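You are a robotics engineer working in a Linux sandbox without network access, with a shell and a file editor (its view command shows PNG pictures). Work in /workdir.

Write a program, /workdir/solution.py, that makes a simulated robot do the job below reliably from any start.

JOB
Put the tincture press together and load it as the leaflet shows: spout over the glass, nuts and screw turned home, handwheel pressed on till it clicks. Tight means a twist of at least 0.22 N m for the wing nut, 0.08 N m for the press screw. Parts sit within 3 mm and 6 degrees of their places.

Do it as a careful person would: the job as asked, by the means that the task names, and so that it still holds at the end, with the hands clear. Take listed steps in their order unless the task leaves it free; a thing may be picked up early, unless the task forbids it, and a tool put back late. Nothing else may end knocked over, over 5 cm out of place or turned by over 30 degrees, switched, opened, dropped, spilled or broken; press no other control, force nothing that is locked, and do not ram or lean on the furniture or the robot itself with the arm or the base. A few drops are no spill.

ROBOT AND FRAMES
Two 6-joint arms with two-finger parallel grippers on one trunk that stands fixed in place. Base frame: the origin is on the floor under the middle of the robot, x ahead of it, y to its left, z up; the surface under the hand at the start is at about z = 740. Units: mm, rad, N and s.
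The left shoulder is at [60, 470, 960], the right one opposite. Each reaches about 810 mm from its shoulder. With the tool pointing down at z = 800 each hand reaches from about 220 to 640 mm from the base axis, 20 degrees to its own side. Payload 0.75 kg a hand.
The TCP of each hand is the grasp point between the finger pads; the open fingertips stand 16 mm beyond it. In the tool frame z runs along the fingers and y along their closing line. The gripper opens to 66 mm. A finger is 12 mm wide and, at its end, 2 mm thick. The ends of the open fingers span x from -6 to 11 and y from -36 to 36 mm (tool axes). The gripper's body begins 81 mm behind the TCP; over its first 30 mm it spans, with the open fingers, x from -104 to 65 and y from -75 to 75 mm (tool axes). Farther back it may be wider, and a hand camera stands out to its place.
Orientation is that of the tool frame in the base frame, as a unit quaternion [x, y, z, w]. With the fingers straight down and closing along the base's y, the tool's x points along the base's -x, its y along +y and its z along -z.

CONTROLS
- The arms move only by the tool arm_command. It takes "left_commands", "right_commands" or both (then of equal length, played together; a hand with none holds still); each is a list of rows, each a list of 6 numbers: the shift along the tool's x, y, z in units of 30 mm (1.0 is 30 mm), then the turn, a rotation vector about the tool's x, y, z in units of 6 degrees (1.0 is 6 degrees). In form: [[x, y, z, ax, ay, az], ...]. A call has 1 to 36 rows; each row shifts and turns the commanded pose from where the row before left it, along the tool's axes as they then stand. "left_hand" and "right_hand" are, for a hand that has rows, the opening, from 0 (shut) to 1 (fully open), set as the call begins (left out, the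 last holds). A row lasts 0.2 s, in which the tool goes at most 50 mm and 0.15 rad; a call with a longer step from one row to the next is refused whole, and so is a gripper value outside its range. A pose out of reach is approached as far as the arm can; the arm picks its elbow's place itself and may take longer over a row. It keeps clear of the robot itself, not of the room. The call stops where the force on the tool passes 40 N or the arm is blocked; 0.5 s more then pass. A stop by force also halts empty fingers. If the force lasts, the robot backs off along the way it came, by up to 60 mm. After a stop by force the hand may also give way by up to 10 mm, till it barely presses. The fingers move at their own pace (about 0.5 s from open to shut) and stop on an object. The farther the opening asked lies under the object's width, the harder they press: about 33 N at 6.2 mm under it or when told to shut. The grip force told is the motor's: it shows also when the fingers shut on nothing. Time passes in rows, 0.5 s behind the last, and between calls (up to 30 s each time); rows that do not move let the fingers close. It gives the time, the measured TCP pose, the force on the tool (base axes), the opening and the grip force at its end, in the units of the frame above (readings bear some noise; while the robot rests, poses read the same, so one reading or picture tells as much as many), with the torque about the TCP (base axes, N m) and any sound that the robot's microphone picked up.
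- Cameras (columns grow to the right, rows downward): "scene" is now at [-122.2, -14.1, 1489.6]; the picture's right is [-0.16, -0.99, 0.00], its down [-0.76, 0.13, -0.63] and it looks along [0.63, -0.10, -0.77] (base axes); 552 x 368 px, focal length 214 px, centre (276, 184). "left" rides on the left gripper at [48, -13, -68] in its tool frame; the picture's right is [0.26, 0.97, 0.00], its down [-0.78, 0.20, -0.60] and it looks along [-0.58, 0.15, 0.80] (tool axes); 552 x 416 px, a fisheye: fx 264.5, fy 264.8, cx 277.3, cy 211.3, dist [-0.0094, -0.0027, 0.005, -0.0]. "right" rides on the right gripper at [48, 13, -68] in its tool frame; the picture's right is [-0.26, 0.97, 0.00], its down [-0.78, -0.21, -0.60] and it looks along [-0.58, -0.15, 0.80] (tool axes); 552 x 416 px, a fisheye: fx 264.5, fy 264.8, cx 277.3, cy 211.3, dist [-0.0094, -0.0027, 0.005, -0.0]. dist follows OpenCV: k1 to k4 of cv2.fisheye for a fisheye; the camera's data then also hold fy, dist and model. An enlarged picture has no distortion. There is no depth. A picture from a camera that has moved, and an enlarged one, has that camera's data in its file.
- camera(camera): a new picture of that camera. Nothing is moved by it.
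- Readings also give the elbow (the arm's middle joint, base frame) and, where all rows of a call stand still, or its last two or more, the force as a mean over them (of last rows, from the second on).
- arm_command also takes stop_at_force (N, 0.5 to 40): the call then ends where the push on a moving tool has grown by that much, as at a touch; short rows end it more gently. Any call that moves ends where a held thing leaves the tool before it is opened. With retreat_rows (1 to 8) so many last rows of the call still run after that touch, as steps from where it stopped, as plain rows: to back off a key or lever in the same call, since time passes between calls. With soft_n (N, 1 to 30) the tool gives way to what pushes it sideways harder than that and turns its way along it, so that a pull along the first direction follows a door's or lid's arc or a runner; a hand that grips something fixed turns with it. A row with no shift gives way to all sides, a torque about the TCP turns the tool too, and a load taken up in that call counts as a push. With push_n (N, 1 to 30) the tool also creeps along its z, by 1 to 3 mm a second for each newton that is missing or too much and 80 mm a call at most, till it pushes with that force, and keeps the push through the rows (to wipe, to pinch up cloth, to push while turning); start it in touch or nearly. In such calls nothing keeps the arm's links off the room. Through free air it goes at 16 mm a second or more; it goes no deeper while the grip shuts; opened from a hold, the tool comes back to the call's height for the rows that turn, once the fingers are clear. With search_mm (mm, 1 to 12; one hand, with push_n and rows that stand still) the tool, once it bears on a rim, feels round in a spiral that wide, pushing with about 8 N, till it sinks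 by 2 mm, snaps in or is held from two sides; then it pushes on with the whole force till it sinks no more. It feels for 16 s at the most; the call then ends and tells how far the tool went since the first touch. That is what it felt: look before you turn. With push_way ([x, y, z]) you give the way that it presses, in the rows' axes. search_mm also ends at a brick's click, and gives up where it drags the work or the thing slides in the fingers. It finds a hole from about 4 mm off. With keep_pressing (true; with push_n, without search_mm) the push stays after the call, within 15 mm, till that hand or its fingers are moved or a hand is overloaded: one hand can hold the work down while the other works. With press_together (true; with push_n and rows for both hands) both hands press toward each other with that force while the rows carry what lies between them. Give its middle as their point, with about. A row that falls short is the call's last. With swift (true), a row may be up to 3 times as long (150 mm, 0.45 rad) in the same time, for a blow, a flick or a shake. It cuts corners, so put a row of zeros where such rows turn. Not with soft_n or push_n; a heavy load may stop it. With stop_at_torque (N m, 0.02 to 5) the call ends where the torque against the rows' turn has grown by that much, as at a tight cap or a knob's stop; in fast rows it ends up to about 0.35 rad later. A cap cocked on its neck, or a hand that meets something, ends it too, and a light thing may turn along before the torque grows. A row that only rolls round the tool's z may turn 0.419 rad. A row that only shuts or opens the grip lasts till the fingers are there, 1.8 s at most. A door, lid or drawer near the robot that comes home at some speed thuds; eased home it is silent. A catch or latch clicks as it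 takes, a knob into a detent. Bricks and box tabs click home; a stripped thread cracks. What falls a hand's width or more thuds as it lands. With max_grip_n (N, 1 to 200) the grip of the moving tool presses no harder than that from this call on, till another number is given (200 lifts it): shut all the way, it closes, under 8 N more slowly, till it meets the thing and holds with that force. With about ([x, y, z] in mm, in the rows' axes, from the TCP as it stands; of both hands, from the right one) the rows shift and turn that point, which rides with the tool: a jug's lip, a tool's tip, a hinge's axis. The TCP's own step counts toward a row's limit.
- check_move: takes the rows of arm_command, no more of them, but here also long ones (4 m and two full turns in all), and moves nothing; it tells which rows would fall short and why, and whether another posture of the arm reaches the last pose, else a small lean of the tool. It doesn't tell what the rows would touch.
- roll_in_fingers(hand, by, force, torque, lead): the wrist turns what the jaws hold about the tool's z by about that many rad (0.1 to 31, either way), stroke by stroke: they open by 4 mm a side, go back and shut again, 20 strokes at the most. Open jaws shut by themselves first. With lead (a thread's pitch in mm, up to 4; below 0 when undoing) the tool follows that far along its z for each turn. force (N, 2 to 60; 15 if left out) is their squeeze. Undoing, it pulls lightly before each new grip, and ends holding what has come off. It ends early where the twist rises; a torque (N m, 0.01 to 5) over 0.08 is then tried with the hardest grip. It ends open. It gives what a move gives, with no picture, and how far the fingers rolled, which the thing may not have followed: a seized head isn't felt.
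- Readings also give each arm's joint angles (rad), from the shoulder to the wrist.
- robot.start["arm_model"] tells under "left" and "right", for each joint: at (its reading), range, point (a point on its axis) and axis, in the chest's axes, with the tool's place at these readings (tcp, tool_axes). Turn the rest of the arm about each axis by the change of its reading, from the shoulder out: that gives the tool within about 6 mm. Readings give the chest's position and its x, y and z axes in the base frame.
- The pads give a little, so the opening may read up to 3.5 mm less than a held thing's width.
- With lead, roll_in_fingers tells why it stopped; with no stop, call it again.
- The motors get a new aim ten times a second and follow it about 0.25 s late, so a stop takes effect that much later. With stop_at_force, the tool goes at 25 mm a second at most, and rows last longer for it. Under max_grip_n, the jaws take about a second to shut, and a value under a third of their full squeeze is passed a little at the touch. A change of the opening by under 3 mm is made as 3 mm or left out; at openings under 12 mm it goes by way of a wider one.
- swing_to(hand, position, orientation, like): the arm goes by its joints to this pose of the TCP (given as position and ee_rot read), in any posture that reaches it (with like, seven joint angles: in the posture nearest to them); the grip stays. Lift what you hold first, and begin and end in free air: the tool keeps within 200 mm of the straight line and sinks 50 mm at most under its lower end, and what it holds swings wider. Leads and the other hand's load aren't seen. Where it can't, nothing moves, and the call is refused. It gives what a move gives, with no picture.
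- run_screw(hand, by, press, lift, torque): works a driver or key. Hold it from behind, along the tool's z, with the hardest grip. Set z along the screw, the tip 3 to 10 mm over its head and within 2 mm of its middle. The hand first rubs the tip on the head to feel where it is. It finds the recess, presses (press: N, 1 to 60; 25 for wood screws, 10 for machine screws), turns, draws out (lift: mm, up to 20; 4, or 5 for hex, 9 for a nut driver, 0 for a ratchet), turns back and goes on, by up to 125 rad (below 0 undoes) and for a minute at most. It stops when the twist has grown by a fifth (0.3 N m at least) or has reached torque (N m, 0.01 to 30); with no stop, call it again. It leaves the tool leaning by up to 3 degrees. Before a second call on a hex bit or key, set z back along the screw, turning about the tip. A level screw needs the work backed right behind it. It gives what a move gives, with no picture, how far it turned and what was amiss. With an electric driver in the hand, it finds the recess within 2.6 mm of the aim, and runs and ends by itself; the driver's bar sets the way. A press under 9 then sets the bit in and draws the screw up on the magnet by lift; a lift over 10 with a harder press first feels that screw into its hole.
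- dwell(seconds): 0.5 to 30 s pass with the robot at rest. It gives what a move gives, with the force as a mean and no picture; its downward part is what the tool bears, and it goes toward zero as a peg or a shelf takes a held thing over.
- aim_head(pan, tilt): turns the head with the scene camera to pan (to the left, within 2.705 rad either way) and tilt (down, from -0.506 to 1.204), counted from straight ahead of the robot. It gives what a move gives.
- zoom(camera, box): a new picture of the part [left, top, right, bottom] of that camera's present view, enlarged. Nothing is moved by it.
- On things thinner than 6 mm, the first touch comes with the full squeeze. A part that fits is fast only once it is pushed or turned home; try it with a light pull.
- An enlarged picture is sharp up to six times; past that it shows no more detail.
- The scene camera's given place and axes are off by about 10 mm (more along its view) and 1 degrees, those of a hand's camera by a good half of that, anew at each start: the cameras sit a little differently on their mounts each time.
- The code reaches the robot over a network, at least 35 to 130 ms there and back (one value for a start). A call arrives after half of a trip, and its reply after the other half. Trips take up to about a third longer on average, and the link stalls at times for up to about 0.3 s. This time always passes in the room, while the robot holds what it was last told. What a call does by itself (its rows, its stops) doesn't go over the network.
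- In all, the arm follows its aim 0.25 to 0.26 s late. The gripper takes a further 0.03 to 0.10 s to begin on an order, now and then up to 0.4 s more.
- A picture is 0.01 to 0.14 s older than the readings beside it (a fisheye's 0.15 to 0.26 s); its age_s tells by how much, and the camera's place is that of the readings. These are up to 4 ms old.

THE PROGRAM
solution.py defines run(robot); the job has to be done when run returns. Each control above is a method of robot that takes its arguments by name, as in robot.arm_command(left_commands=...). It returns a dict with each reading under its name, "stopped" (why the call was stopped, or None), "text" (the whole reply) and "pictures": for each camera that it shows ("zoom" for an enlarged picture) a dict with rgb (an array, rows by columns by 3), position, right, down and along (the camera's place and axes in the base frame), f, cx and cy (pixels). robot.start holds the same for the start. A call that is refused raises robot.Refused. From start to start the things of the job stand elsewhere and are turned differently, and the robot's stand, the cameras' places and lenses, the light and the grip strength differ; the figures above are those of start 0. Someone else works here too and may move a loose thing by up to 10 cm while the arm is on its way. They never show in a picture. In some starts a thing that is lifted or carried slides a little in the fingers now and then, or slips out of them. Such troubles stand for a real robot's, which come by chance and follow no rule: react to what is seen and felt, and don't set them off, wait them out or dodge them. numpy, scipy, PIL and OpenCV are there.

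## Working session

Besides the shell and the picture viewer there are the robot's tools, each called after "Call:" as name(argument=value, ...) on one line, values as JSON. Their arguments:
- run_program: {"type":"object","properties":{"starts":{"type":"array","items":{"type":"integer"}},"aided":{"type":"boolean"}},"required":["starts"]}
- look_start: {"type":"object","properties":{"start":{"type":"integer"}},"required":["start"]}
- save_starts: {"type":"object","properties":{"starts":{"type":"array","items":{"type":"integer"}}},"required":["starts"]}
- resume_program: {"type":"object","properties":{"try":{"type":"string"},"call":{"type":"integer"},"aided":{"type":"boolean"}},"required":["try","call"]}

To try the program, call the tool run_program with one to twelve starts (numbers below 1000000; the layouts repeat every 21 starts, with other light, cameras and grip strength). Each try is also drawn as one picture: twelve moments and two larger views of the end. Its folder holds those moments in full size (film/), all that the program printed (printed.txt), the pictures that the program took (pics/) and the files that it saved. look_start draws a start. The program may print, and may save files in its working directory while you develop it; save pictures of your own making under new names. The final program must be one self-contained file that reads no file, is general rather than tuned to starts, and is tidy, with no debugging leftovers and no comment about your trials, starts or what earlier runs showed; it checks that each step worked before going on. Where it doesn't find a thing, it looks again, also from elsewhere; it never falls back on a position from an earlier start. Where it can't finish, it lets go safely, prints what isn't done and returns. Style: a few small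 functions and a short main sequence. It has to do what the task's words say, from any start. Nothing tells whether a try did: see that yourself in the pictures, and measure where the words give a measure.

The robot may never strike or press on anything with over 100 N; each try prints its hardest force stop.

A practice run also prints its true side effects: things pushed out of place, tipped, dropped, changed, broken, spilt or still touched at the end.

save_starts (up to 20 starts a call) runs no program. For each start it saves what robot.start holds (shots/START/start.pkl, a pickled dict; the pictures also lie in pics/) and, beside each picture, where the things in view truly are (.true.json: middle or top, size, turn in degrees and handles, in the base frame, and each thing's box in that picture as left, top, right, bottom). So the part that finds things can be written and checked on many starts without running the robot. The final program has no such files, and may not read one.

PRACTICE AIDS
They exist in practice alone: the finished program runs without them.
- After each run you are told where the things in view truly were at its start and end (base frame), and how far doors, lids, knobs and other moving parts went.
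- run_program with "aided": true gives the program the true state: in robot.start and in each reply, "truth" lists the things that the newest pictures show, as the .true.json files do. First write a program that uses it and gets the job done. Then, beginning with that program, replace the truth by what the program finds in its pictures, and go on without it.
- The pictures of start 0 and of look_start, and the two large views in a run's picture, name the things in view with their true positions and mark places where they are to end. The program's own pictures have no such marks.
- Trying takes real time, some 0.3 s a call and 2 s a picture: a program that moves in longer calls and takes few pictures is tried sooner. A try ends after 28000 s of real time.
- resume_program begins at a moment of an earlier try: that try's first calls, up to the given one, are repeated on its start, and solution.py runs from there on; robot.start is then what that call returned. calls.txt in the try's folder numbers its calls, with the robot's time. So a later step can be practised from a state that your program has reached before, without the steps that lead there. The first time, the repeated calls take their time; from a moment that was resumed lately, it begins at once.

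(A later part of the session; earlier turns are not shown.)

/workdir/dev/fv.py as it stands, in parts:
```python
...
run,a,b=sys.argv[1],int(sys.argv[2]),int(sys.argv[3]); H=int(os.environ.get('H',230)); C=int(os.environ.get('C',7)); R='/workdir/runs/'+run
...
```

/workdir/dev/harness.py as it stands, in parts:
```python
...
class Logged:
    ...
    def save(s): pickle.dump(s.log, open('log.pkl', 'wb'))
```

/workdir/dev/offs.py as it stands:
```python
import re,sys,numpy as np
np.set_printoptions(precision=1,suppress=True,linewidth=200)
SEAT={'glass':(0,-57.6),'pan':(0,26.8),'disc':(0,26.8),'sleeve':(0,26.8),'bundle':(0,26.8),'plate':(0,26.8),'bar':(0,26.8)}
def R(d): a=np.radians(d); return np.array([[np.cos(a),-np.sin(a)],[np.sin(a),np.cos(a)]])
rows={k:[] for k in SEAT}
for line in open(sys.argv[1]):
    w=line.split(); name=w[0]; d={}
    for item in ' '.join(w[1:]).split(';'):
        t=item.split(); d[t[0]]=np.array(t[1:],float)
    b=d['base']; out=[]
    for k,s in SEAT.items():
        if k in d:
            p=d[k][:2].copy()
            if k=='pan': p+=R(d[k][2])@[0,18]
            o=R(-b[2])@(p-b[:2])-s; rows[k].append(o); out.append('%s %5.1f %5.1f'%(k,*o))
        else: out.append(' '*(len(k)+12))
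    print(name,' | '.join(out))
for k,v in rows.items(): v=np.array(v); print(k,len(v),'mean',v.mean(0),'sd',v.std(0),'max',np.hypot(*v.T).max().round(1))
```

Call:
run_program(starts=[321,322,323,324,325,326,327,328,329,330])

```text
start 321: the program ran to its end; ended at 2677 s after 1112 calls; force stops 0; side effects: none; picture: runs/059_start321/film.png
truly, at the start (base frame, mm): tincture press base middle [516.0, 40.0, 844.0], turned -93.0 degrees; dram glass middle [267.0, 266.0, 762.0], turned -172.0 degrees; spouted drip pan middle [299.0, 113.0, 749.0], turned -96.0 degrees; grooved drain disc middle [531.0, 258.0, 745.0], turned 154.0 degrees; perforated sleeve middle [465.0, 472.0, 772.0], turned 39.0 degrees; muslin herb bundle middle [244.0, 432.0, 760.0], turned 99.0 degrees; black press plate middle [293.0, -83.0, 757.0], turned 113.0 degrees; green crossbar middle [570.0, -203.0, 751.0], turned 86.0 degrees; wing nut middle [222.0, 205.0, 748.0], turned -31.0 degrees; wing nut middle [205.0, -255.0, 748.0], turned -87.0 degrees; press screw middle [452.0, -149.0, 803.0], turned -86.0 degrees; red handwheel middle [413.0, -249.0, 750.0], turned 129.0 degrees; press screw holder middle [452.0, -149.0, 760.0], turned -86.0 degrees; tincture press leaflet middle [724.0, 315.0, 873.0], turned -89.0 degrees
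truly, at the end (base frame, mm): tincture press base middle [268.0, -15.0, 844.0], turned -90.0 degrees; dram glass middle [210.0, -15.0, 770.0], turned -141.0 degrees; spouted drip pan middle [276.0, -15.0, 805.0], turned -93.0 degrees; perforated sleeve middle [292.0, -16.0, 832.0], turned -179.0 degrees; black press plate middle [292.0, -16.0, 867.0], turned 24.0 degrees; green crossbar middle [294.0, -16.0, 926.0], turned 90.0 degrees; wing nut middle [295.0, 60.0, 942.0], turned 146.0 degrees; wing nut middle [294.0, -90.0, 942.0], turned 58.0 degrees; press screw middle [294.0, -16.0, 934.0], turned 162.0 degrees; red handwheel middle [294.0, -16.0, 990.0], turned 72.0 degrees

start 322: the program ran to its end; ended at 2752 s after 1123 calls; force stops 0; side effects: none; picture: runs/059_start322/film.png
truly, at the start (base frame, mm): tincture press base middle [535.0, 136.0, 844.0], turned -91.0 degrees; dram glass middle [321.0, 313.0, 762.0], turned -74.0 degrees; spouted drip pan middle [602.0, 427.0, 749.0], turned 101.0 degrees; grooved drain disc middle [314.0, 219.0, 745.0], turned 161.0 degrees; perforated sleeve middle [437.0, 414.0, 772.0], turned 74.0 degrees; muslin herb bundle middle [473.0, 505.0, 760.0], turned 91.0 degrees; black press plate middle [405.0, -101.0, 757.0], turned -179.0 degrees; green crossbar middle [483.0, -35.0, 751.0], turned 1.0 degrees; wing nut middle [331.0, -40.0, 748.0], turned -81.0 degrees; wing nut middle [335.0, 110.0, 748.0], turned 166.0 degrees; press screw middle [627.0, -110.0, 803.0], turned -88.0 degrees; red handwheel middle [354.0, -239.0, 750.0], turned -32.0 degrees
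truly, at the end (base frame, mm): tincture press base middle [360.0, 98.0, 844.0], turned 89.0 degrees; dram glass middle [418.0, 96.0, 770.0], turned 113.0 degrees; spouted drip pan middle [351.0, 98.0, 805.0], turned 89.0 degrees; perforated sleeve middle [332.0, 98.0, 832.0], turned 129.0 degrees; black press plate middle [333.0, 98.0, 867.0], turned -29.0 degrees; green crossbar middle [335.0, 98.0, 926.0], turned 90.0 degrees; wing nut middle [335.0, 173.0, 942.0], turned 162.0 degrees; wing nut middle [334.0, 23.0, 942.0], turned -118.0 degrees; press screw middle [335.0, 98.0, 934.0], turned -60.0 degrees; red handwheel middle [335.0, 98.0, 990.0], turned 120.0 degrees

start 323: the program ran to its end; ended at 2466 s after 1014 calls; force stops 0; side effects: none; picture: runs/059_start323/film.png
truly, at the start (base frame, mm): tincture press base middle [604.0, 2.0, 844.0], turned 101.0 degrees; dram glass middle [375.0, 311.0, 762.0], turned -168.0 degrees; spouted drip pan middle [548.0, 227.0, 749.0], turned -96.0 degrees; grooved drain disc middle [437.0, 455.0, 745.0], turned 33.0 degrees; perforated sleeve middle [336.0, 218.0, 772.0], turned 114.0 degrees; muslin herb bundle middle [331.0, -37.0, 760.0], turned 160.0 degrees; black press plate middle [389.0, -186.0, 757.0], turned 155.0 degrees; green crossbar middle [664.0, -267.0, 751.0], turned 80.0 degrees; wing nut middle [454.0, 13.0, 748.0], turned 88.0 degrees; wing nut middle [420.0, -379.0, 748.0], turned 46.0 degrees; press screw middle [575.0, -289.0, 803.0], turned -122.0 degrees; red handwheel middle [281.0, -243.0, 750.0], turned -55.0 degrees; press screw holder middle [575.0, -289.0, 760.0], turned -122.0 degrees
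truly, at the end (base frame, mm): tincture press base middle [373.0, 43.0, 844.0], turned 86.0 degrees; dram glass middle [431.0, 38.0, 770.0], turned 83.0 degrees; spouted drip pan middle [365.0, 43.0, 805.0], turned 85.0 degrees; grooved drain disc middle [347.0, 44.0, 805.0], turned -136.0 degrees; perforated sleeve middle [346.0, 45.0, 832.0], turned 125.0 degrees; muslin herb bundle middle [347.0, 43.0, 830.0], turned -38.0 degrees; black press plate middle [346.0, 46.0, 867.0], turned -118.0 degrees; green crossbar middle [347.0, 45.0, 926.0], turned 87.0 degrees; wing nut middle [352.0, 119.0, 942.0], turned 161.0 degrees; wing nut middle [342.0, -30.0, 942.0], turned 131.0 degrees; press screw middle [347.0, 45.0, 934.0], turned -168.0 degrees; red handwheel middle [347.0, 45.0, 990.0], turned -79.0 degrees

start 324: the program ran to its end; ended at 3055 s after 1215 calls; force stops 0; side effects: none; picture: runs/059_start324/film.png
truly, at the start (base frame, mm): tincture press base middle [499.0, -51.0, 844.0], turned -75.0 degrees; dram glass middle [280.0, 159.0, 762.0], turned -58.0 degrees; spouted drip pan middle [576.0, 169.0, 749.0], turned -120.0 degrees; grooved drain disc middle [442.0, 123.0, 745.0], turned -77.0 degrees; perforated sleeve middle [541.0, 401.0, 772.0], turned -66.0 degrees; muslin herb bundle middle [334.0, 407.0, 760.0], turned 115.0 degrees; black press plate middle [306.0, 42.0, 757.0], turned 62.0 degrees; green crossbar middle [553.0, -329.0, 751.0], turned -170.0 degrees; wing nut middle [315.0, -153.0, 748.0], turned -22.0 degrees; wing nut middle [467.0, -239.0, 748.0], turned 73.0 degrees; press screw middle [554.0, -241.0, 803.0], turned -77.0 degrees; red handwheel middle [409.0, -419.0, 750.0], turned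 -27.0 degrees; press screw holder middle [554.0, -241.0, 760.0], turned -77.0 degrees
truly, at the end (base frame, mm): tincture press base middle [412.0, -151.0, 844.0], turned -44.0 degrees; dram glass middle [371.0, -192.0, 770.0], turned -102.0 degrees; spouted drip pan middle [418.0, -144.0, 805.0], turned -45.0 degrees; grooved drain disc middle [430.0, -131.0, 805.0], turned 31.0 degrees; perforated sleeve middle [430.0, -131.0, 832.0], turned -68.0 degrees; black press plate middle [429.0, -132.0, 867.0], turned 3.0 degrees; green crossbar middle [431.0, -132.0, 926.0], turned -45.0 degrees; wing nut middle [484.0, -185.0, 942.0], turned -156.0 degrees; wing nut middle [377.0, -80.0, 942.0], turned 145.0 degrees; press screw middle [431.0, -132.0, 934.0], turned -89.0 degrees; red handwheel middle [431.0, -132.0, 990.0], turned 91.0 degrees

start 325: the program ran to its end; ended at 2450 s after 983 calls; force stops 0; side effects: none; picture: runs/059_start325/film.png
truly, at the start (base frame, mm): tincture press base middle [489.0, -14.0, 844.0], turned -79.0 degrees; dram glass middle [259.0, 175.0, 762.0], turned 113.0 degrees; spouted drip pan middle [447.0, 472.0, 749.0], turned 95.0 degrees; grooved drain disc middle [392.0, 245.0, 745.0], turned 122.0 degrees; perforated sleeve middle [519.0, 196.0, 772.0], turned -51.0 degrees; muslin herb bundle middle [338.0, 117.0, 760.0], turned -4.0 degrees; black press plate middle [218.0, -175.0, 757.0], turned 22.0 degrees; green crossbar middle [399.0, -349.0, 751.0], turned 71.0 degrees; wing nut middle [342.0, 20.0, 748.0], turned 52.0 degrees; wing nut middle [358.0, -203.0, 748.0], turned -104.0 degrees; press screw middle [598.0, -225.0, 803.0], turned -57.0 degrees; red handwheel middle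 [211.0, -20.0, 750.0], turned 164.0 degrees; press screw holder middle [598.0, -225.0, 760.0], turned -57.0 degrees
truly, at the end (base frame, mm): tincture press base middle [402.0, -190.0, 844.0], turned -113.0 degrees; dram glass middle [349.0, -169.0, 770.0], turned 0.0 degrees; spouted drip pan middle [409.0, -195.0, 805.0], turned -112.0 degrees; grooved drain disc middle [426.0, -202.0, 805.0], turned -168.0 degrees; perforated sleeve middle [426.0, -201.0, 832.0], turned 170.0 degrees; muslin herb bundle middle [425.0, -201.0, 830.0], turned -71.0 degrees; black press plate middle [426.0, -200.0, 867.0], turned -91.0 degrees; green crossbar middle [426.0, -201.0, 926.0], turned -114.0 degrees; wing nut middle [455.0, -132.0, 942.0], turned 20.0 degrees; wing nut middle [396.0, -270.0, 942.0], turned 127.0 degrees; press screw middle [426.0, -201.0, 934.0], turned -172.0 degrees; red handwheel middle [426.0, -201.0, 990.0], turned 8.0 degrees

start 326: the program ran to its end; ended at 1532 s after 557 calls; force stops 0; side effects: none; picture: runs/059_start326/film.png
truly, at the start (base frame, mm): tincture press base middle [529.0, -97.0, 844.0], turned 80.0 degrees; dram glass middle [343.0, 128.0, 762.0], turned -110.0 degrees; spouted drip pan middle [566.0, 111.0, 749.0], turned -87.0 degrees; grooved drain disc middle [452.0, 293.0, 745.0], turned -127.0 degrees; perforated sleeve middle [434.0, 120.0, 772.0], turned -100.0 degrees; muslin herb bundle middle [233.0, -38.0, 760.0], turned 14.0 degrees; black press plate middle [494.0, -426.0, 757.0], turned 106.0 degrees; green crossbar middle [340.0, -118.0, 751.0], turned 62.0 degrees; wing nut middle [410.0, -344.0, 748.0], turned 62.0 degrees; wing nut middle [322.0, -312.0, 748.0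], turned 134.0 degrees; press screw middle [558.0, -283.0, 803.0], turned -102.0 degrees; red handwheel middle [324.0, -416.0, 750.0], turned -154.0 degrees; press screw holder middle [558.0, -283.0, 760.0], turned -102.0 degrees
truly, at the end (base frame, mm): 
Stopped: no hand can take the crossbar there. Not mounted: crossbar, wing nut, wing nut, press screw, handwheel

start 327: the program ran to its end; ended at 2545 s after 1008 calls; force stops 0; side effects: none; picture: runs/059_start327/film.png
truly, at the start (base frame, mm): tincture press base middle [535.0, 17.0, 844.0], turned -107.0 degrees; dram glass middle [323.0, 3.0, 762.0], turned 54.0 degrees; spouted drip pan middle [589.0, 347.0, 749.0], turned 176.0 degrees; grooved drain disc middle [447.0, 200.0, 745.0], turned 142.0 degrees; perforated sleeve middle [341.0, 149.0, 772.0], turned 82.0 degrees; muslin herb bundle middle [329.0, 400.0, 760.0], turned 158.0 degrees; black press plate middle [321.0, -112.0, 757.0], turned -86.0 degrees; green crossbar middle [655.0, -215.0, 751.0], turned 68.0 degrees; wing nut middle [322.0, -341.0, 748.0], turned 90.0 degrees; wing nut middle [492.0, -350.0, 748.0], turned -143.0 degrees; press screw middle [475.0, -220.0, 803.0], turned -56.0 degrees; red handwheel middle [400.0, -477.0, 750.0], turned -7.0 degrees; press screw holder middle [475.0, -220.0, 760.0], turned -56.0 degrees
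truly, at the end (base frame, mm): tincture press base middle [363.0, 46.0, 844.0], turned 98.0 degrees; dram glass middle [421.0, 54.0, 770.0], turned -132.0 degrees; spouted drip pan middle [355.0, 45.0, 805.0], turned 98.0 degrees; perforated sleeve middle [336.0, 43.0, 832.0], turned -120.0 degrees; black press plate middle [336.0, 44.0, 867.0], turned 41.0 degrees; green crossbar middle [337.0, 43.0, 926.0], turned 98.0 degrees; wing nut middle [349.0, -32.0, 942.0], turned 97.0 degrees; wing nut middle [327.0, 117.0, 942.0], turned -51.0 degrees; press screw middle [337.0, 43.0, 934.0], turned -81.0 degrees; red handwheel middle [337.0, 43.0, 990.0], turned -171.0 degrees

start 328: the program ran to its end; ended at 2373 s after 936 calls; force stops 0; side effects: none; picture: runs/059_start328/film.png
truly, at the start (base frame, mm): tincture press base middle [483.0, 137.0, 844.0], turned -100.0 degrees; dram glass middle [469.0, 499.0, 762.0], turned -10.0 degrees; spouted drip pan middle [612.0, 412.0, 749.0], turned -40.0 degrees; grooved drain disc middle [328.0, 272.0, 745.0], turned -14.0 degrees; perforated sleeve middle [401.0, 398.0, 772.0], turned -161.0 degrees; muslin herb bundle middle [445.0, 303.0, 760.0], turned -157.0 degrees; black press plate middle [419.0, -231.0, 757.0], turned -18.0 degrees; green crossbar middle [645.0, 116.0, 751.0], turned -91.0 degrees; wing nut middle [388.0, -33.0, 748.0], turned -151.0 degrees; wing nut middle [529.0, -9.0, 748.0], turned -17.0 degrees; press screw middle [567.0, -89.0, 803.0], turned -72.0 degrees; red handwheel middle [452.0, -117.0, 750.0], turned -119.0 degrees; press screw holder middle [567.0, -89.0, 760.0], turned -72.0 degrees
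truly, at the end (base frame, mm): tincture press base middle [354.0, 109.0, 844.0], turned -173.0 degrees; dram glass middle [346.0, 167.0, 770.0], turned -17.0 degrees; spouted drip pan middle [353.0, 101.0, 805.0], turned -169.0 degrees; grooved drain disc middle [357.0, 83.0, 805.0], turned -81.0 degrees; perforated sleeve middle [357.0, 83.0, 832.0], turned -142.0 degrees; black press plate middle [357.0, 84.0, 867.0], turned 109.0 degrees; green crossbar middle [357.0, 83.0, 926.0], turned -173.0 degrees; wing nut middle [283.0, 74.0, 942.0], turned -52.0 degrees; wing nut middle [432.0, 92.0, 942.0], turned 159.0 degrees; press screw middle [357.0, 83.0, 934.0], turned -83.0 degrees; red handwheel middle [357.0, 83.0, 990.0], turned 6.0 degrees

start 329: the program ran to its end; ended at 1945 s after 821 calls; force stops 0; side effects: none; picture: runs/059_start329/film.png
truly, at the start (base frame, mm): tincture press base middle [447.0, 294.0, 844.0], turned -3.0 degrees; dram glass middle [274.0, 582.0, 762.0], turned 78.0 degrees; spouted drip pan middle [410.0, 493.0, 749.0], turned -85.0 degrees; grooved drain disc middle [290.0, 491.0, 745.0], turned 83.0 degrees; perforated sleeve middle [407.0, 671.0, 772.0], turned 128.0 degrees; muslin herb bundle middle [532.0, 534.0, 760.0], turned 94.0 degrees; black press plate middle [318.0, 24.0, 757.0], turned -85.0 degrees; green crossbar middle [543.0, 149.0, 751.0], turned 12.0 degrees; wing nut middle [479.0, -48.0, 748.0], turned 93.0 degrees; wing nut middle [431.0, -104.0, 748.0], turned 100.0 degrees; press screw middle [526.0, 35.0, 803.0], turned -89.0 degrees; red handwheel middle [266.0, 129.0, 750.0], turned 139.0 degrees; press screw holder middle [526.0, 35.0, 760.0], turned -89.0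 degrees
truly, at the end (base frame, mm): tincture press base middle [447.0, 294.0, 844.0], turned -3.0 degrees; dram glass middle [443.0, 236.0, 770.0], turned -77.0 degrees; spouted drip pan middle [447.0, 302.0, 805.0], turned -4.0 degrees; grooved drain disc middle [448.0, 320.0, 805.0], turned 156.0 degrees; perforated sleeve middle [448.0, 319.0, 832.0], turned -173.0 degrees; muslin herb bundle middle [450.0, 319.0, 830.0], turned 15.0 degrees; black press plate middle [448.0, 318.0, 867.0], turned -164.0 degrees; green crossbar middle [447.0, 320.0, 926.0], turned -4.0 degrees; wing nut middle [373.0, 324.0, 942.0], turned -124.0 degrees; wing nut middle [523.0, 316.0, 942.0], turned 49.0 degrees; press screw middle [447.0, 320.0, 934.0], turned 177.0 degrees; red handwheel middle [447.0, 320.0, 990.0], turned 86.0 degrees

start 330: the program ran to its end; ended at 2320 s after 955 calls; force stops 0; side effects: none; picture: runs/059_start330/film.png
truly, at the start (base frame, mm): tincture press base middle [548.0, -68.0, 844.0], turned -87.0 degrees; dram glass middle [318.0, 252.0, 762.0], turned 33.0 degrees; spouted drip pan middle [459.0, 175.0, 749.0], turned -17.0 degrees; grooved drain disc middle [240.0, 338.0, 745.0], turned 83.0 degrees; perforated sleeve middle [391.0, -2.0, 772.0], turned 120.0 degrees; muslin herb bundle middle [364.0, 391.0, 760.0], turned 159.0 degrees; black press plate middle [279.0, 111.0, 757.0], turned 136.0 degrees; green crossbar middle [420.0, -229.0, 751.0], turned -5.0 degrees; wing nut middle [283.0, -78.0, 748.0], turned 35.0 degrees; wing nut middle [288.0, -148.0, 748.0], turned -118.0 degrees; press screw middle [415.0, -326.0, 803.0], turned -84.0 degrees; red handwheel middle [304.0, -500.0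, 750.0], turned -119.0 degrees; press screw holder middle [415.0, -326.0, 760.0], turned -84.0 degrees; tincture press leaflet middle [716.0, 274.0, 873.0], turned -96.0 degrees
truly, at the end (base frame, mm): tincture press base middle [345.0, -125.0, 844.0], turned 8.0 degrees; dram glass middle [353.0, -182.0, 770.0], turned -37.0 degrees; spouted drip pan middle [342.0, -117.0, 805.0], turned 8.0 degrees; grooved drain disc middle [340.0, -100.0, 805.0], turned -135.0 degrees; perforated sleeve middle [340.0, -100.0, 832.0], turned -72.0 degrees; muslin herb bundle middle [342.0, -100.0, 830.0], turned 32.0 degrees; black press plate middle [339.0, -98.0, 867.0], turned 129.0 degrees; green crossbar middle [341.0, -99.0, 926.0], turned 8.0 degrees; wing nut middle [416.0, -89.0, 942.0], turned 82.0 degrees; wing nut middle [267.0, -109.0, 942.0], turned 43.0 degrees; press screw middle [341.0, -99.0, 934.0], turned -37.0 degrees; red handwheel middle [341.0, -99.0, 990.0], turned 53.0 degrees; press screw holder middle [415.0, -327.0, 760.0], turned -84.0 degrees
```

```bash
cd /workdir/dev; cmp ../solution.py /tmp/final_059.py && echo "solution.py is the build that was run"; cat > end059.txt <<'E'
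321 base 268 -15 -90; glass 210 -15; pan 276 -15 -93; sleeve 292 -16; plate 292 -16; bar 294 -16
322 base 360 98 89; glass 418 96; pan 351 98 89; sleeve 332 98; plate 333 98; bar 335 98
323 base 373 43 86; glass 431 38; pan 365 43 85; disc 347 44; sleeve 346 45; bundle 347 43; plate 346 46; bar 347 45
324 base 412 -151 -44; glass 371 -192; pan 418 -144 -45; disc 430 -131; sleeve 430 -131; plate 429 -132; bar 431 -132
325 base 402 -190 -113; glass 349 -169; pan 409 -195 -112; disc 426 -202; sleeve 426 -201; bundle 425 -201; plate 426 -200; bar 426 -201
327 base 363 46 98; glass 421 54; pan 355 45 98; sleeve 336 43; plate 336 44; bar 337 43
328 base 354 109 -173; glass 346 167; pan 353 101 -169; disc 357 83; sleeve 357 83; plate 357 84; bar 357 83
329 base 447 294 -3; glass 443 236; pan 447 302 -4; disc 448 320; sleeve 448 319; bundle 450 319; plate 448 318; bar 447 320
330 base 345 -125 8; glass 353 -182; pan 342 -117 8; disc 340 -100; sleeve 340 -100; bundle 342 -100; plate 339 -98; bar 341 -99
E
python3 offs.py end059.txt; tail -n 3 ../runs/059_start3*/printed.txt; O=a H=200 C=9 python3 fv.py 059_start326 400 557; tail -45 ../runs/059_start326/calls.txt | tr '\n' ';'
```

```text
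solution.py is the build that was run
321 glass  -0.0  -0.4 | pan   0.9  -0.8 |                  | sleeve   1.0  -2.8 |                    | plate   1.0  -2.8 | bar   1.0  -0.8
322 glass  -1.0  -0.4 | pan  -0.2   0.2 |                  | sleeve  -0.5   1.2 |                    | plate  -0.5   0.2 | bar  -0.4  -1.8
323 glass  -0.9  -0.6 | pan  -0.2  -0.8 | disc  -0.8  -0.8 | sleeve   0.1   0.3 | bundle  -1.8  -0.9 | plate   1.1   0.3 | bar   0.2  -0.7
324 glass  -1.0  -0.4 | pan  -0.2   0.4 | disc  -0.9   0.1 | sleeve  -0.9   0.1 |                    | plate  -1.0  -1.3 | bar   0.5   0.1
325 glass   1.4   0.6 | pan   1.6  -0.4 | disc   1.7  -0.0 | sleeve   0.7  -0.4 | bundle   1.1  -1.3 | plate  -0.2  -0.8 | bar   0.7  -0.4
327 glass  -0.1  -0.9 | pan   0.1  -0.7 |                  | sleeve   0.8   0.4 |                    | plate   1.8   0.2 | bar   0.6  -0.6
328 glass   0.9  -0.9 | pan   0.7  -1.0 | disc   0.2  -0.6 | sleeve   0.2  -0.6 |                    | plate   0.1  -1.6 | bar   0.2  -0.6
329 glass  -1.0  -0.5 | pan  -0.1  -0.8 | disc  -0.4  -0.8 | sleeve  -0.3  -1.8 | bundle   1.7  -1.7 | plate  -0.3  -2.8 | bar  -1.4  -0.8
330 glass  -0.0   0.0 | pan  -1.9  -0.5 | disc  -1.5  -1.3 | sleeve  -1.5  -1.3 | bundle   0.5  -1.6 | plate  -2.2   0.8 | bar  -0.3  -0.5
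glass 9 mean [-0.2 -0.4] sd [0.8 0.5] max 1.5
pan 9 mean [ 0.1 -0.5] sd [0.9 0.5] max 1.9
disc 6 mean [-0.3 -0.6] sd [1.  0.5] max 2.0
sleeve 9 mean [-0.  -0.6] sd [0.8 1.2] max 3.0
bundle 4 mean [ 0.4 -1.4] sd [1.3 0.3] max 2.4
plate 9 mean [-0.  -0.9] sd [1.1 1.3] max 3.0
bar 9 mean [ 0.1 -0.7] sd [0.7 0.5] max 1.9
==> ../runs/059_start321/printed.txt <==

==> ../runs/059_start322/printed.txt <==

==> ../runs/059_start323/printed.txt <==

==> ../runs/059_start324/printed.txt <==

==> ../runs/059_start325/printed.txt <==

==> ../runs/059_start326/printed.txt <==
Stopped: no hand can take the crossbar there. Not mounted: crossbar, wing nut, wing nut, press screw, handwheel

==> ../runs/059_start327/printed.txt <==

==> ../runs/059_start328/printed.txt <==

==> ../runs/059_start329/printed.txt <==

==> ../runs/059_start330/printed.txt <==
182 182 45
513 1412.5 s arm_command;514 1413.9 s arm_command;515 1415.1 s arm_command;516 1417.1 s arm_command;517 1418.3 s arm_command;518 1423.2 s arm_command;519 1423.3 s zoom;520 1429.0 s arm_command;521 1430.4 s arm_command;522 1431.6 s arm_command;523 1433.8 s arm_command;524 1435.0 s arm_command;525 1438.7 s arm_command;526 1444.9 s arm_command;527 1445.0 s zoom;528 1451.6 s arm_command;529 1452.8 s arm_command;530 1455.2 s arm_command;531 1456.4 s arm_command;532 1457.6 s arm_command;533 1463.8 s arm_command;534 1471.8 s arm_command;535 1472.8 s arm_command;536 1472.9 s zoom;537 1479.0 s arm_command;538 1480.4 s arm_command;539 1481.6 s arm_command;540 1483.8 s arm_command;541 1485.0 s arm_command;542 1490.5 s arm_command;543 1490.6 s zoom;544 1496.6 s arm_command;545 1498.0 s arm_command;546 1499.2 s arm_command;547 1501.4 s arm_command;548 1502.6 s arm_command;549 1506.7 s arm_command;550 1506.8 s zoom;551 1512.9 s arm_command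;552 1514.1 s arm_command;553 1517.4 s arm_command;554 1517.5 s zoom;555 1523.6 s arm_command;556 1524.8 s arm_command;557 1531.9 s arm_command;
```

View /workdir/runs/059_start326/film.png

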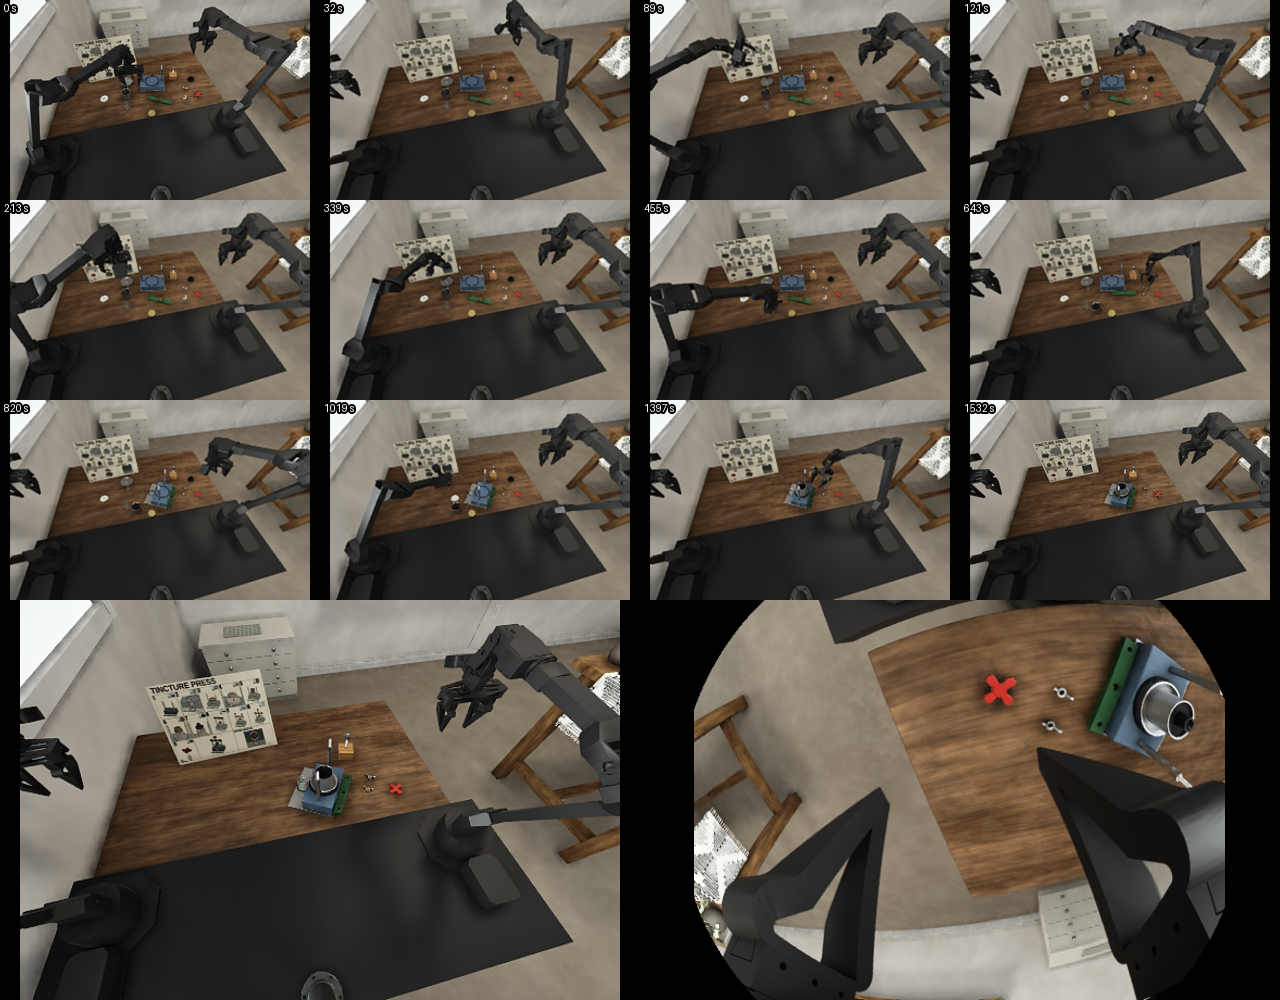

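View /workdir/pics/a.png

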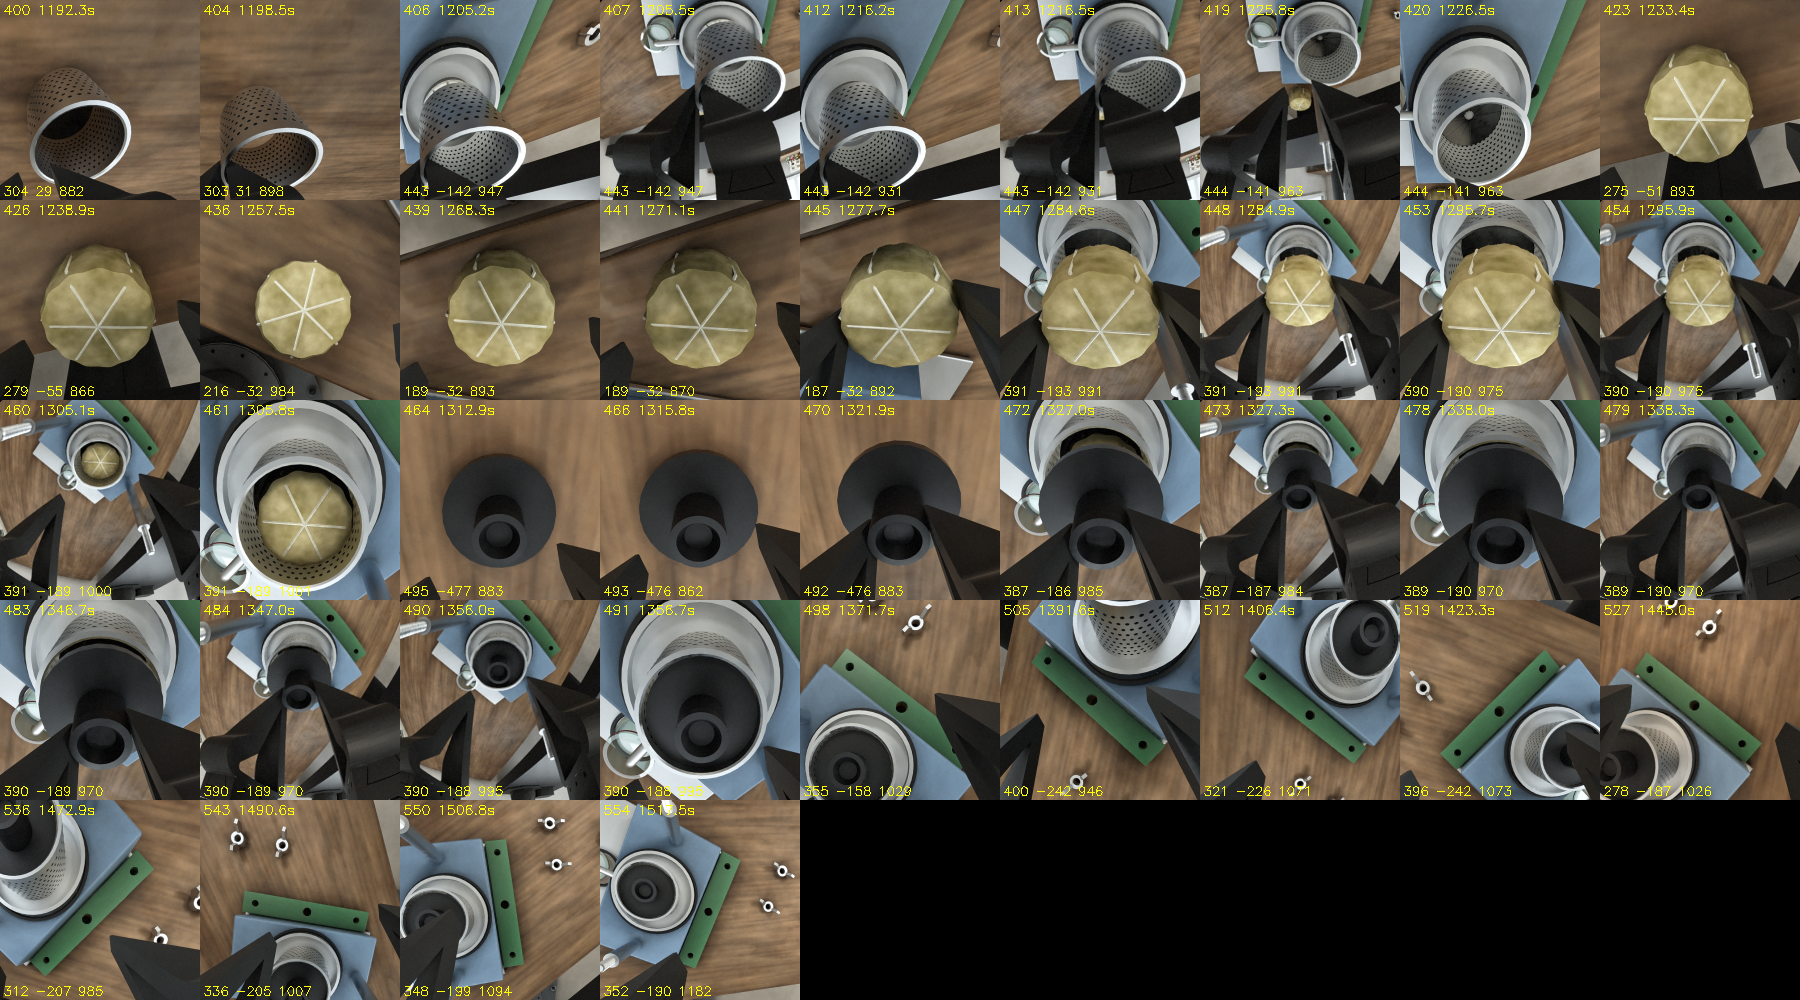

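```bash
cd /workdir/dev; O=a H=150 C=12 timeout 20 python3 fv.py 059_start326 90 330; timeout 20 python3 - <<'E'
from PIL import Image
import numpy as np
ims=[np.array(Image.open(f'/workdir/runs/059_start{s}/film.png').convert('RGB'))[600:1000,20:620] for s in (321,322,323,324,325,327,328,329,330)]
Image.fromarray(np.vstack([np.hstack(ims[k:k+3]) for k in (0,3,6)])).save('/workdir/pics/b.png')
E
```

```text
182 182 84
```

View /workdir/pics/a.png

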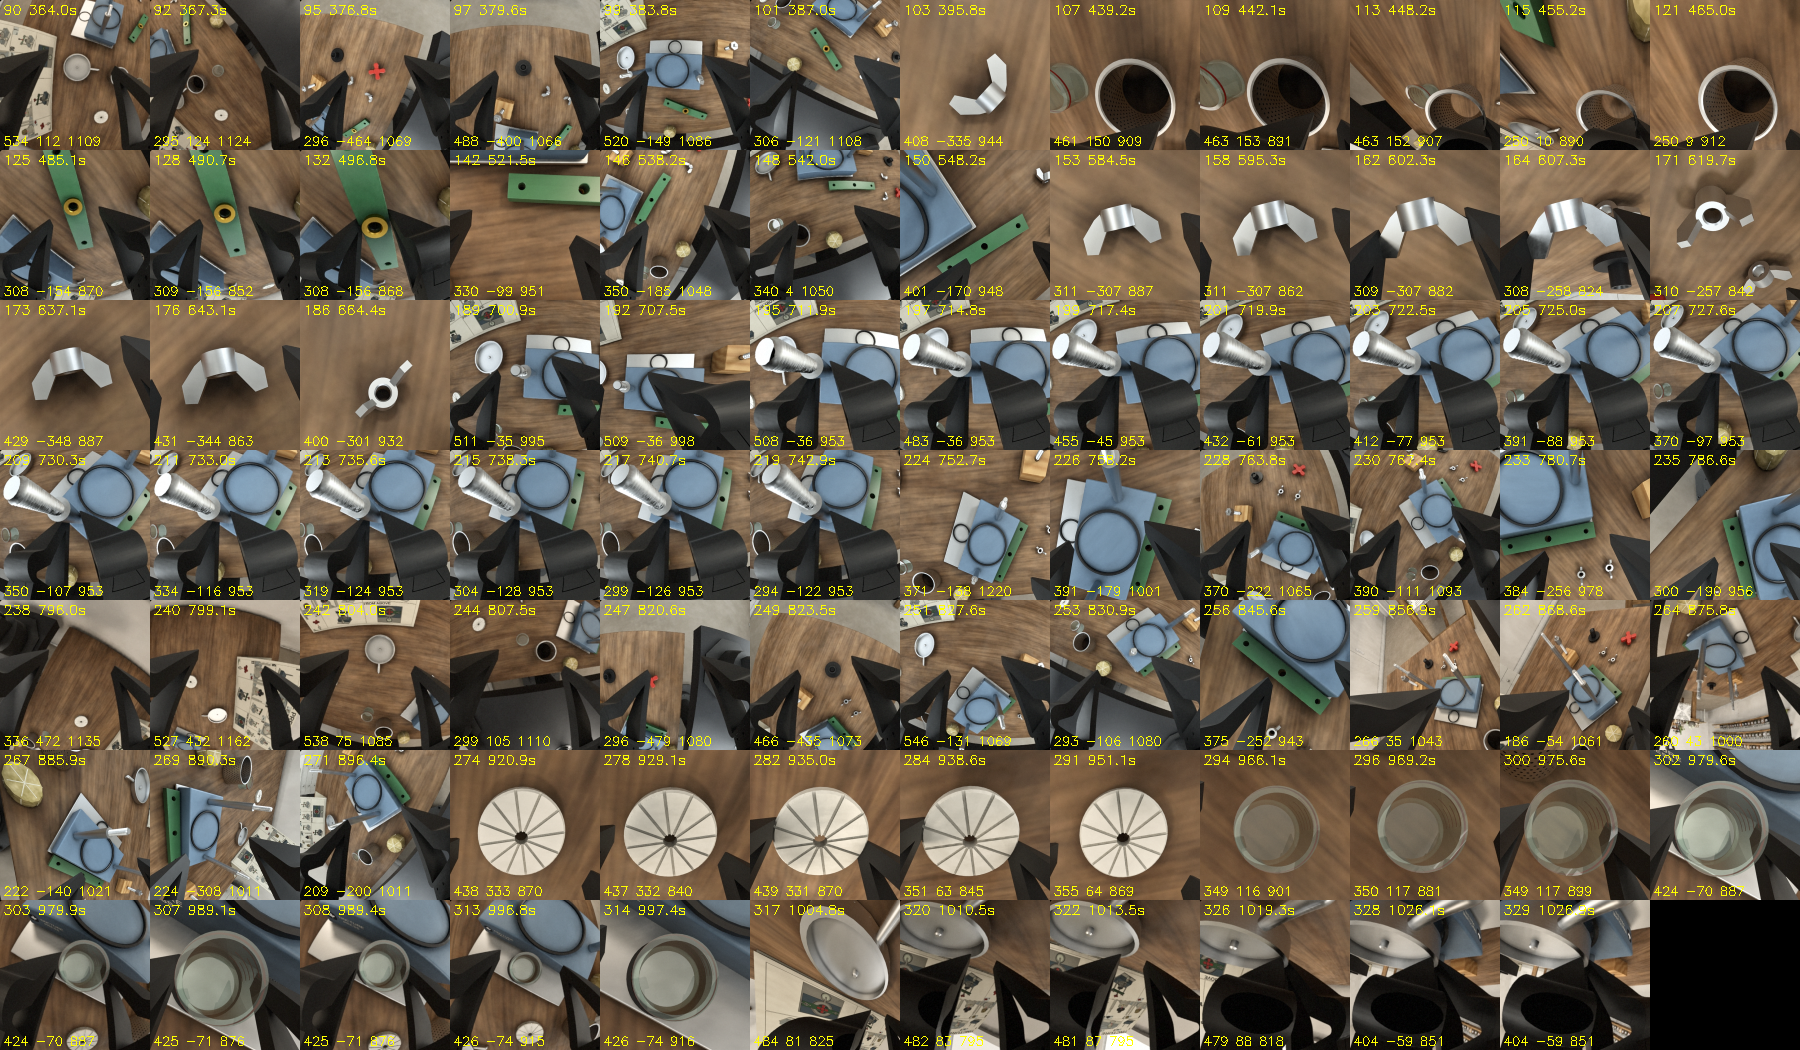

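View /workdir/pics/b.png

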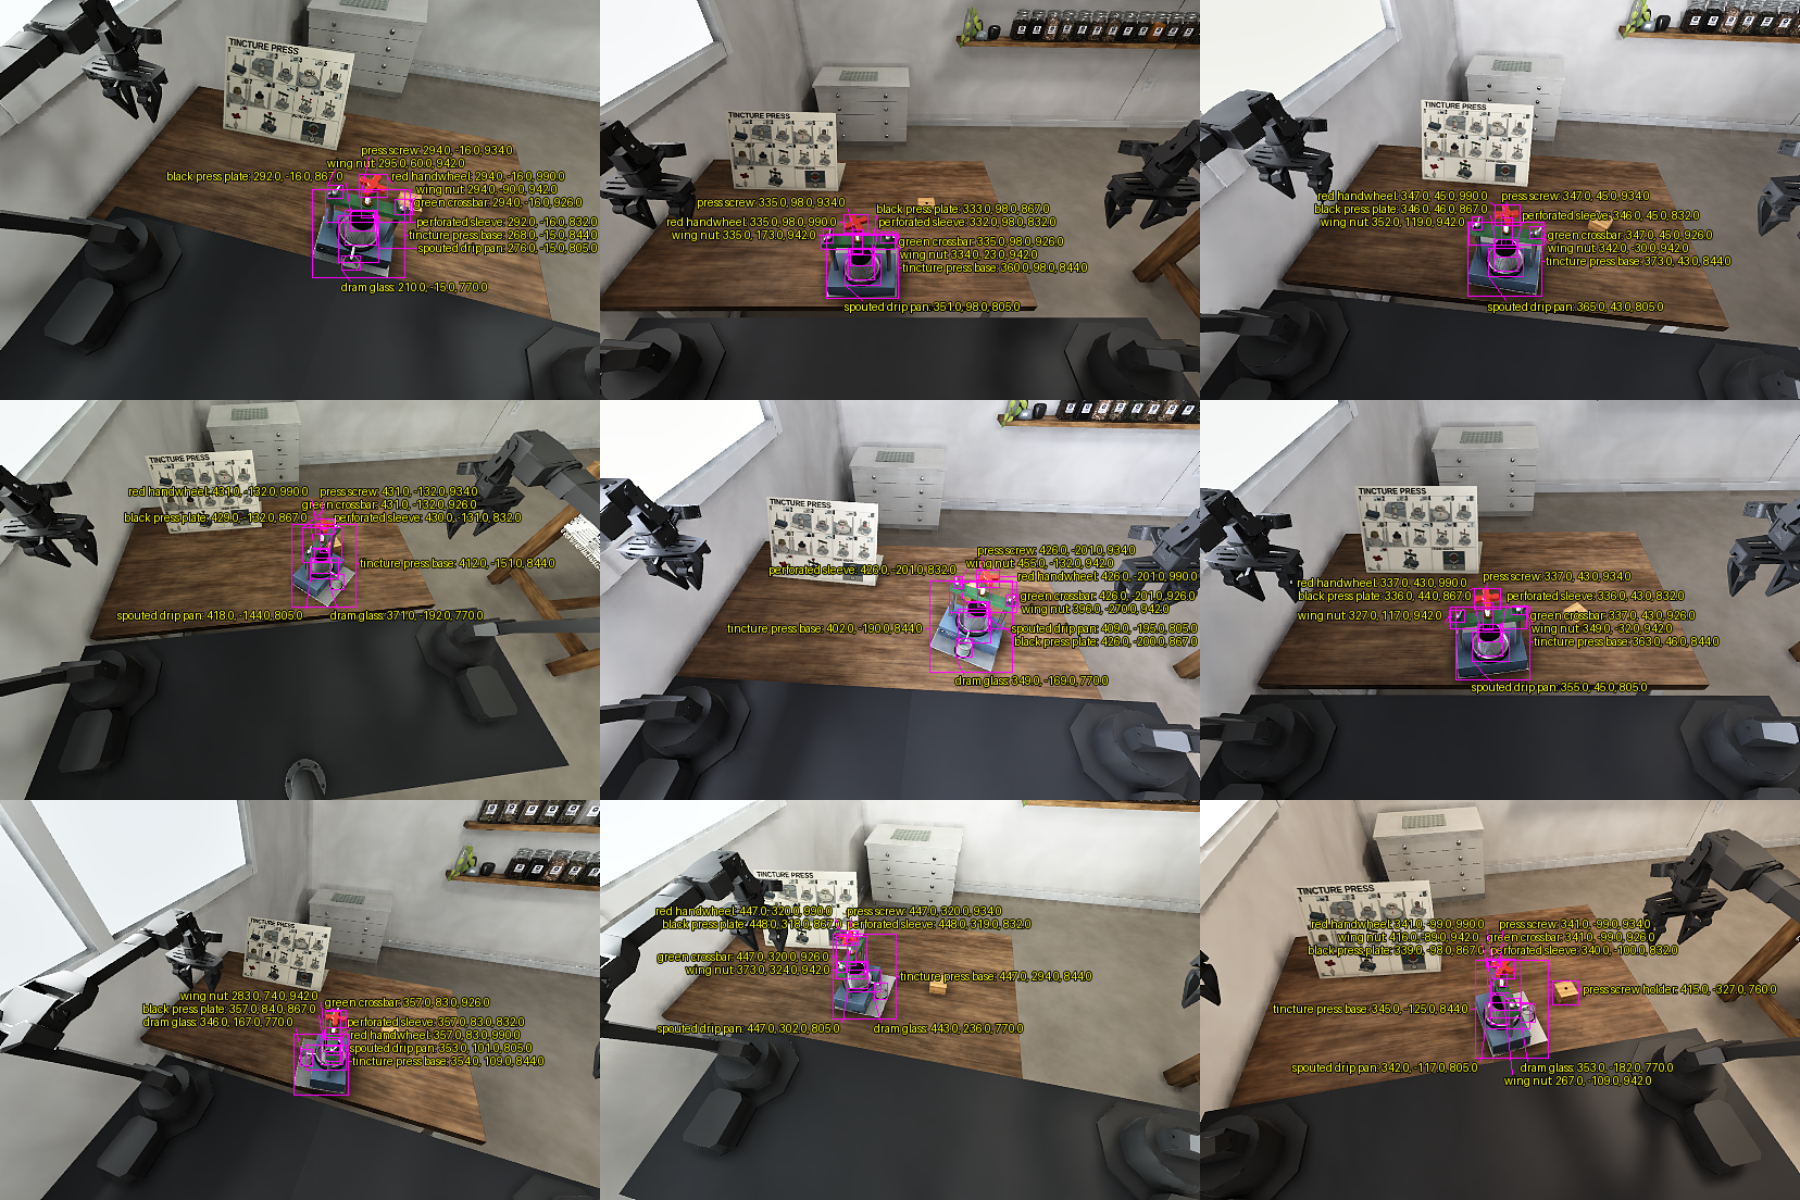

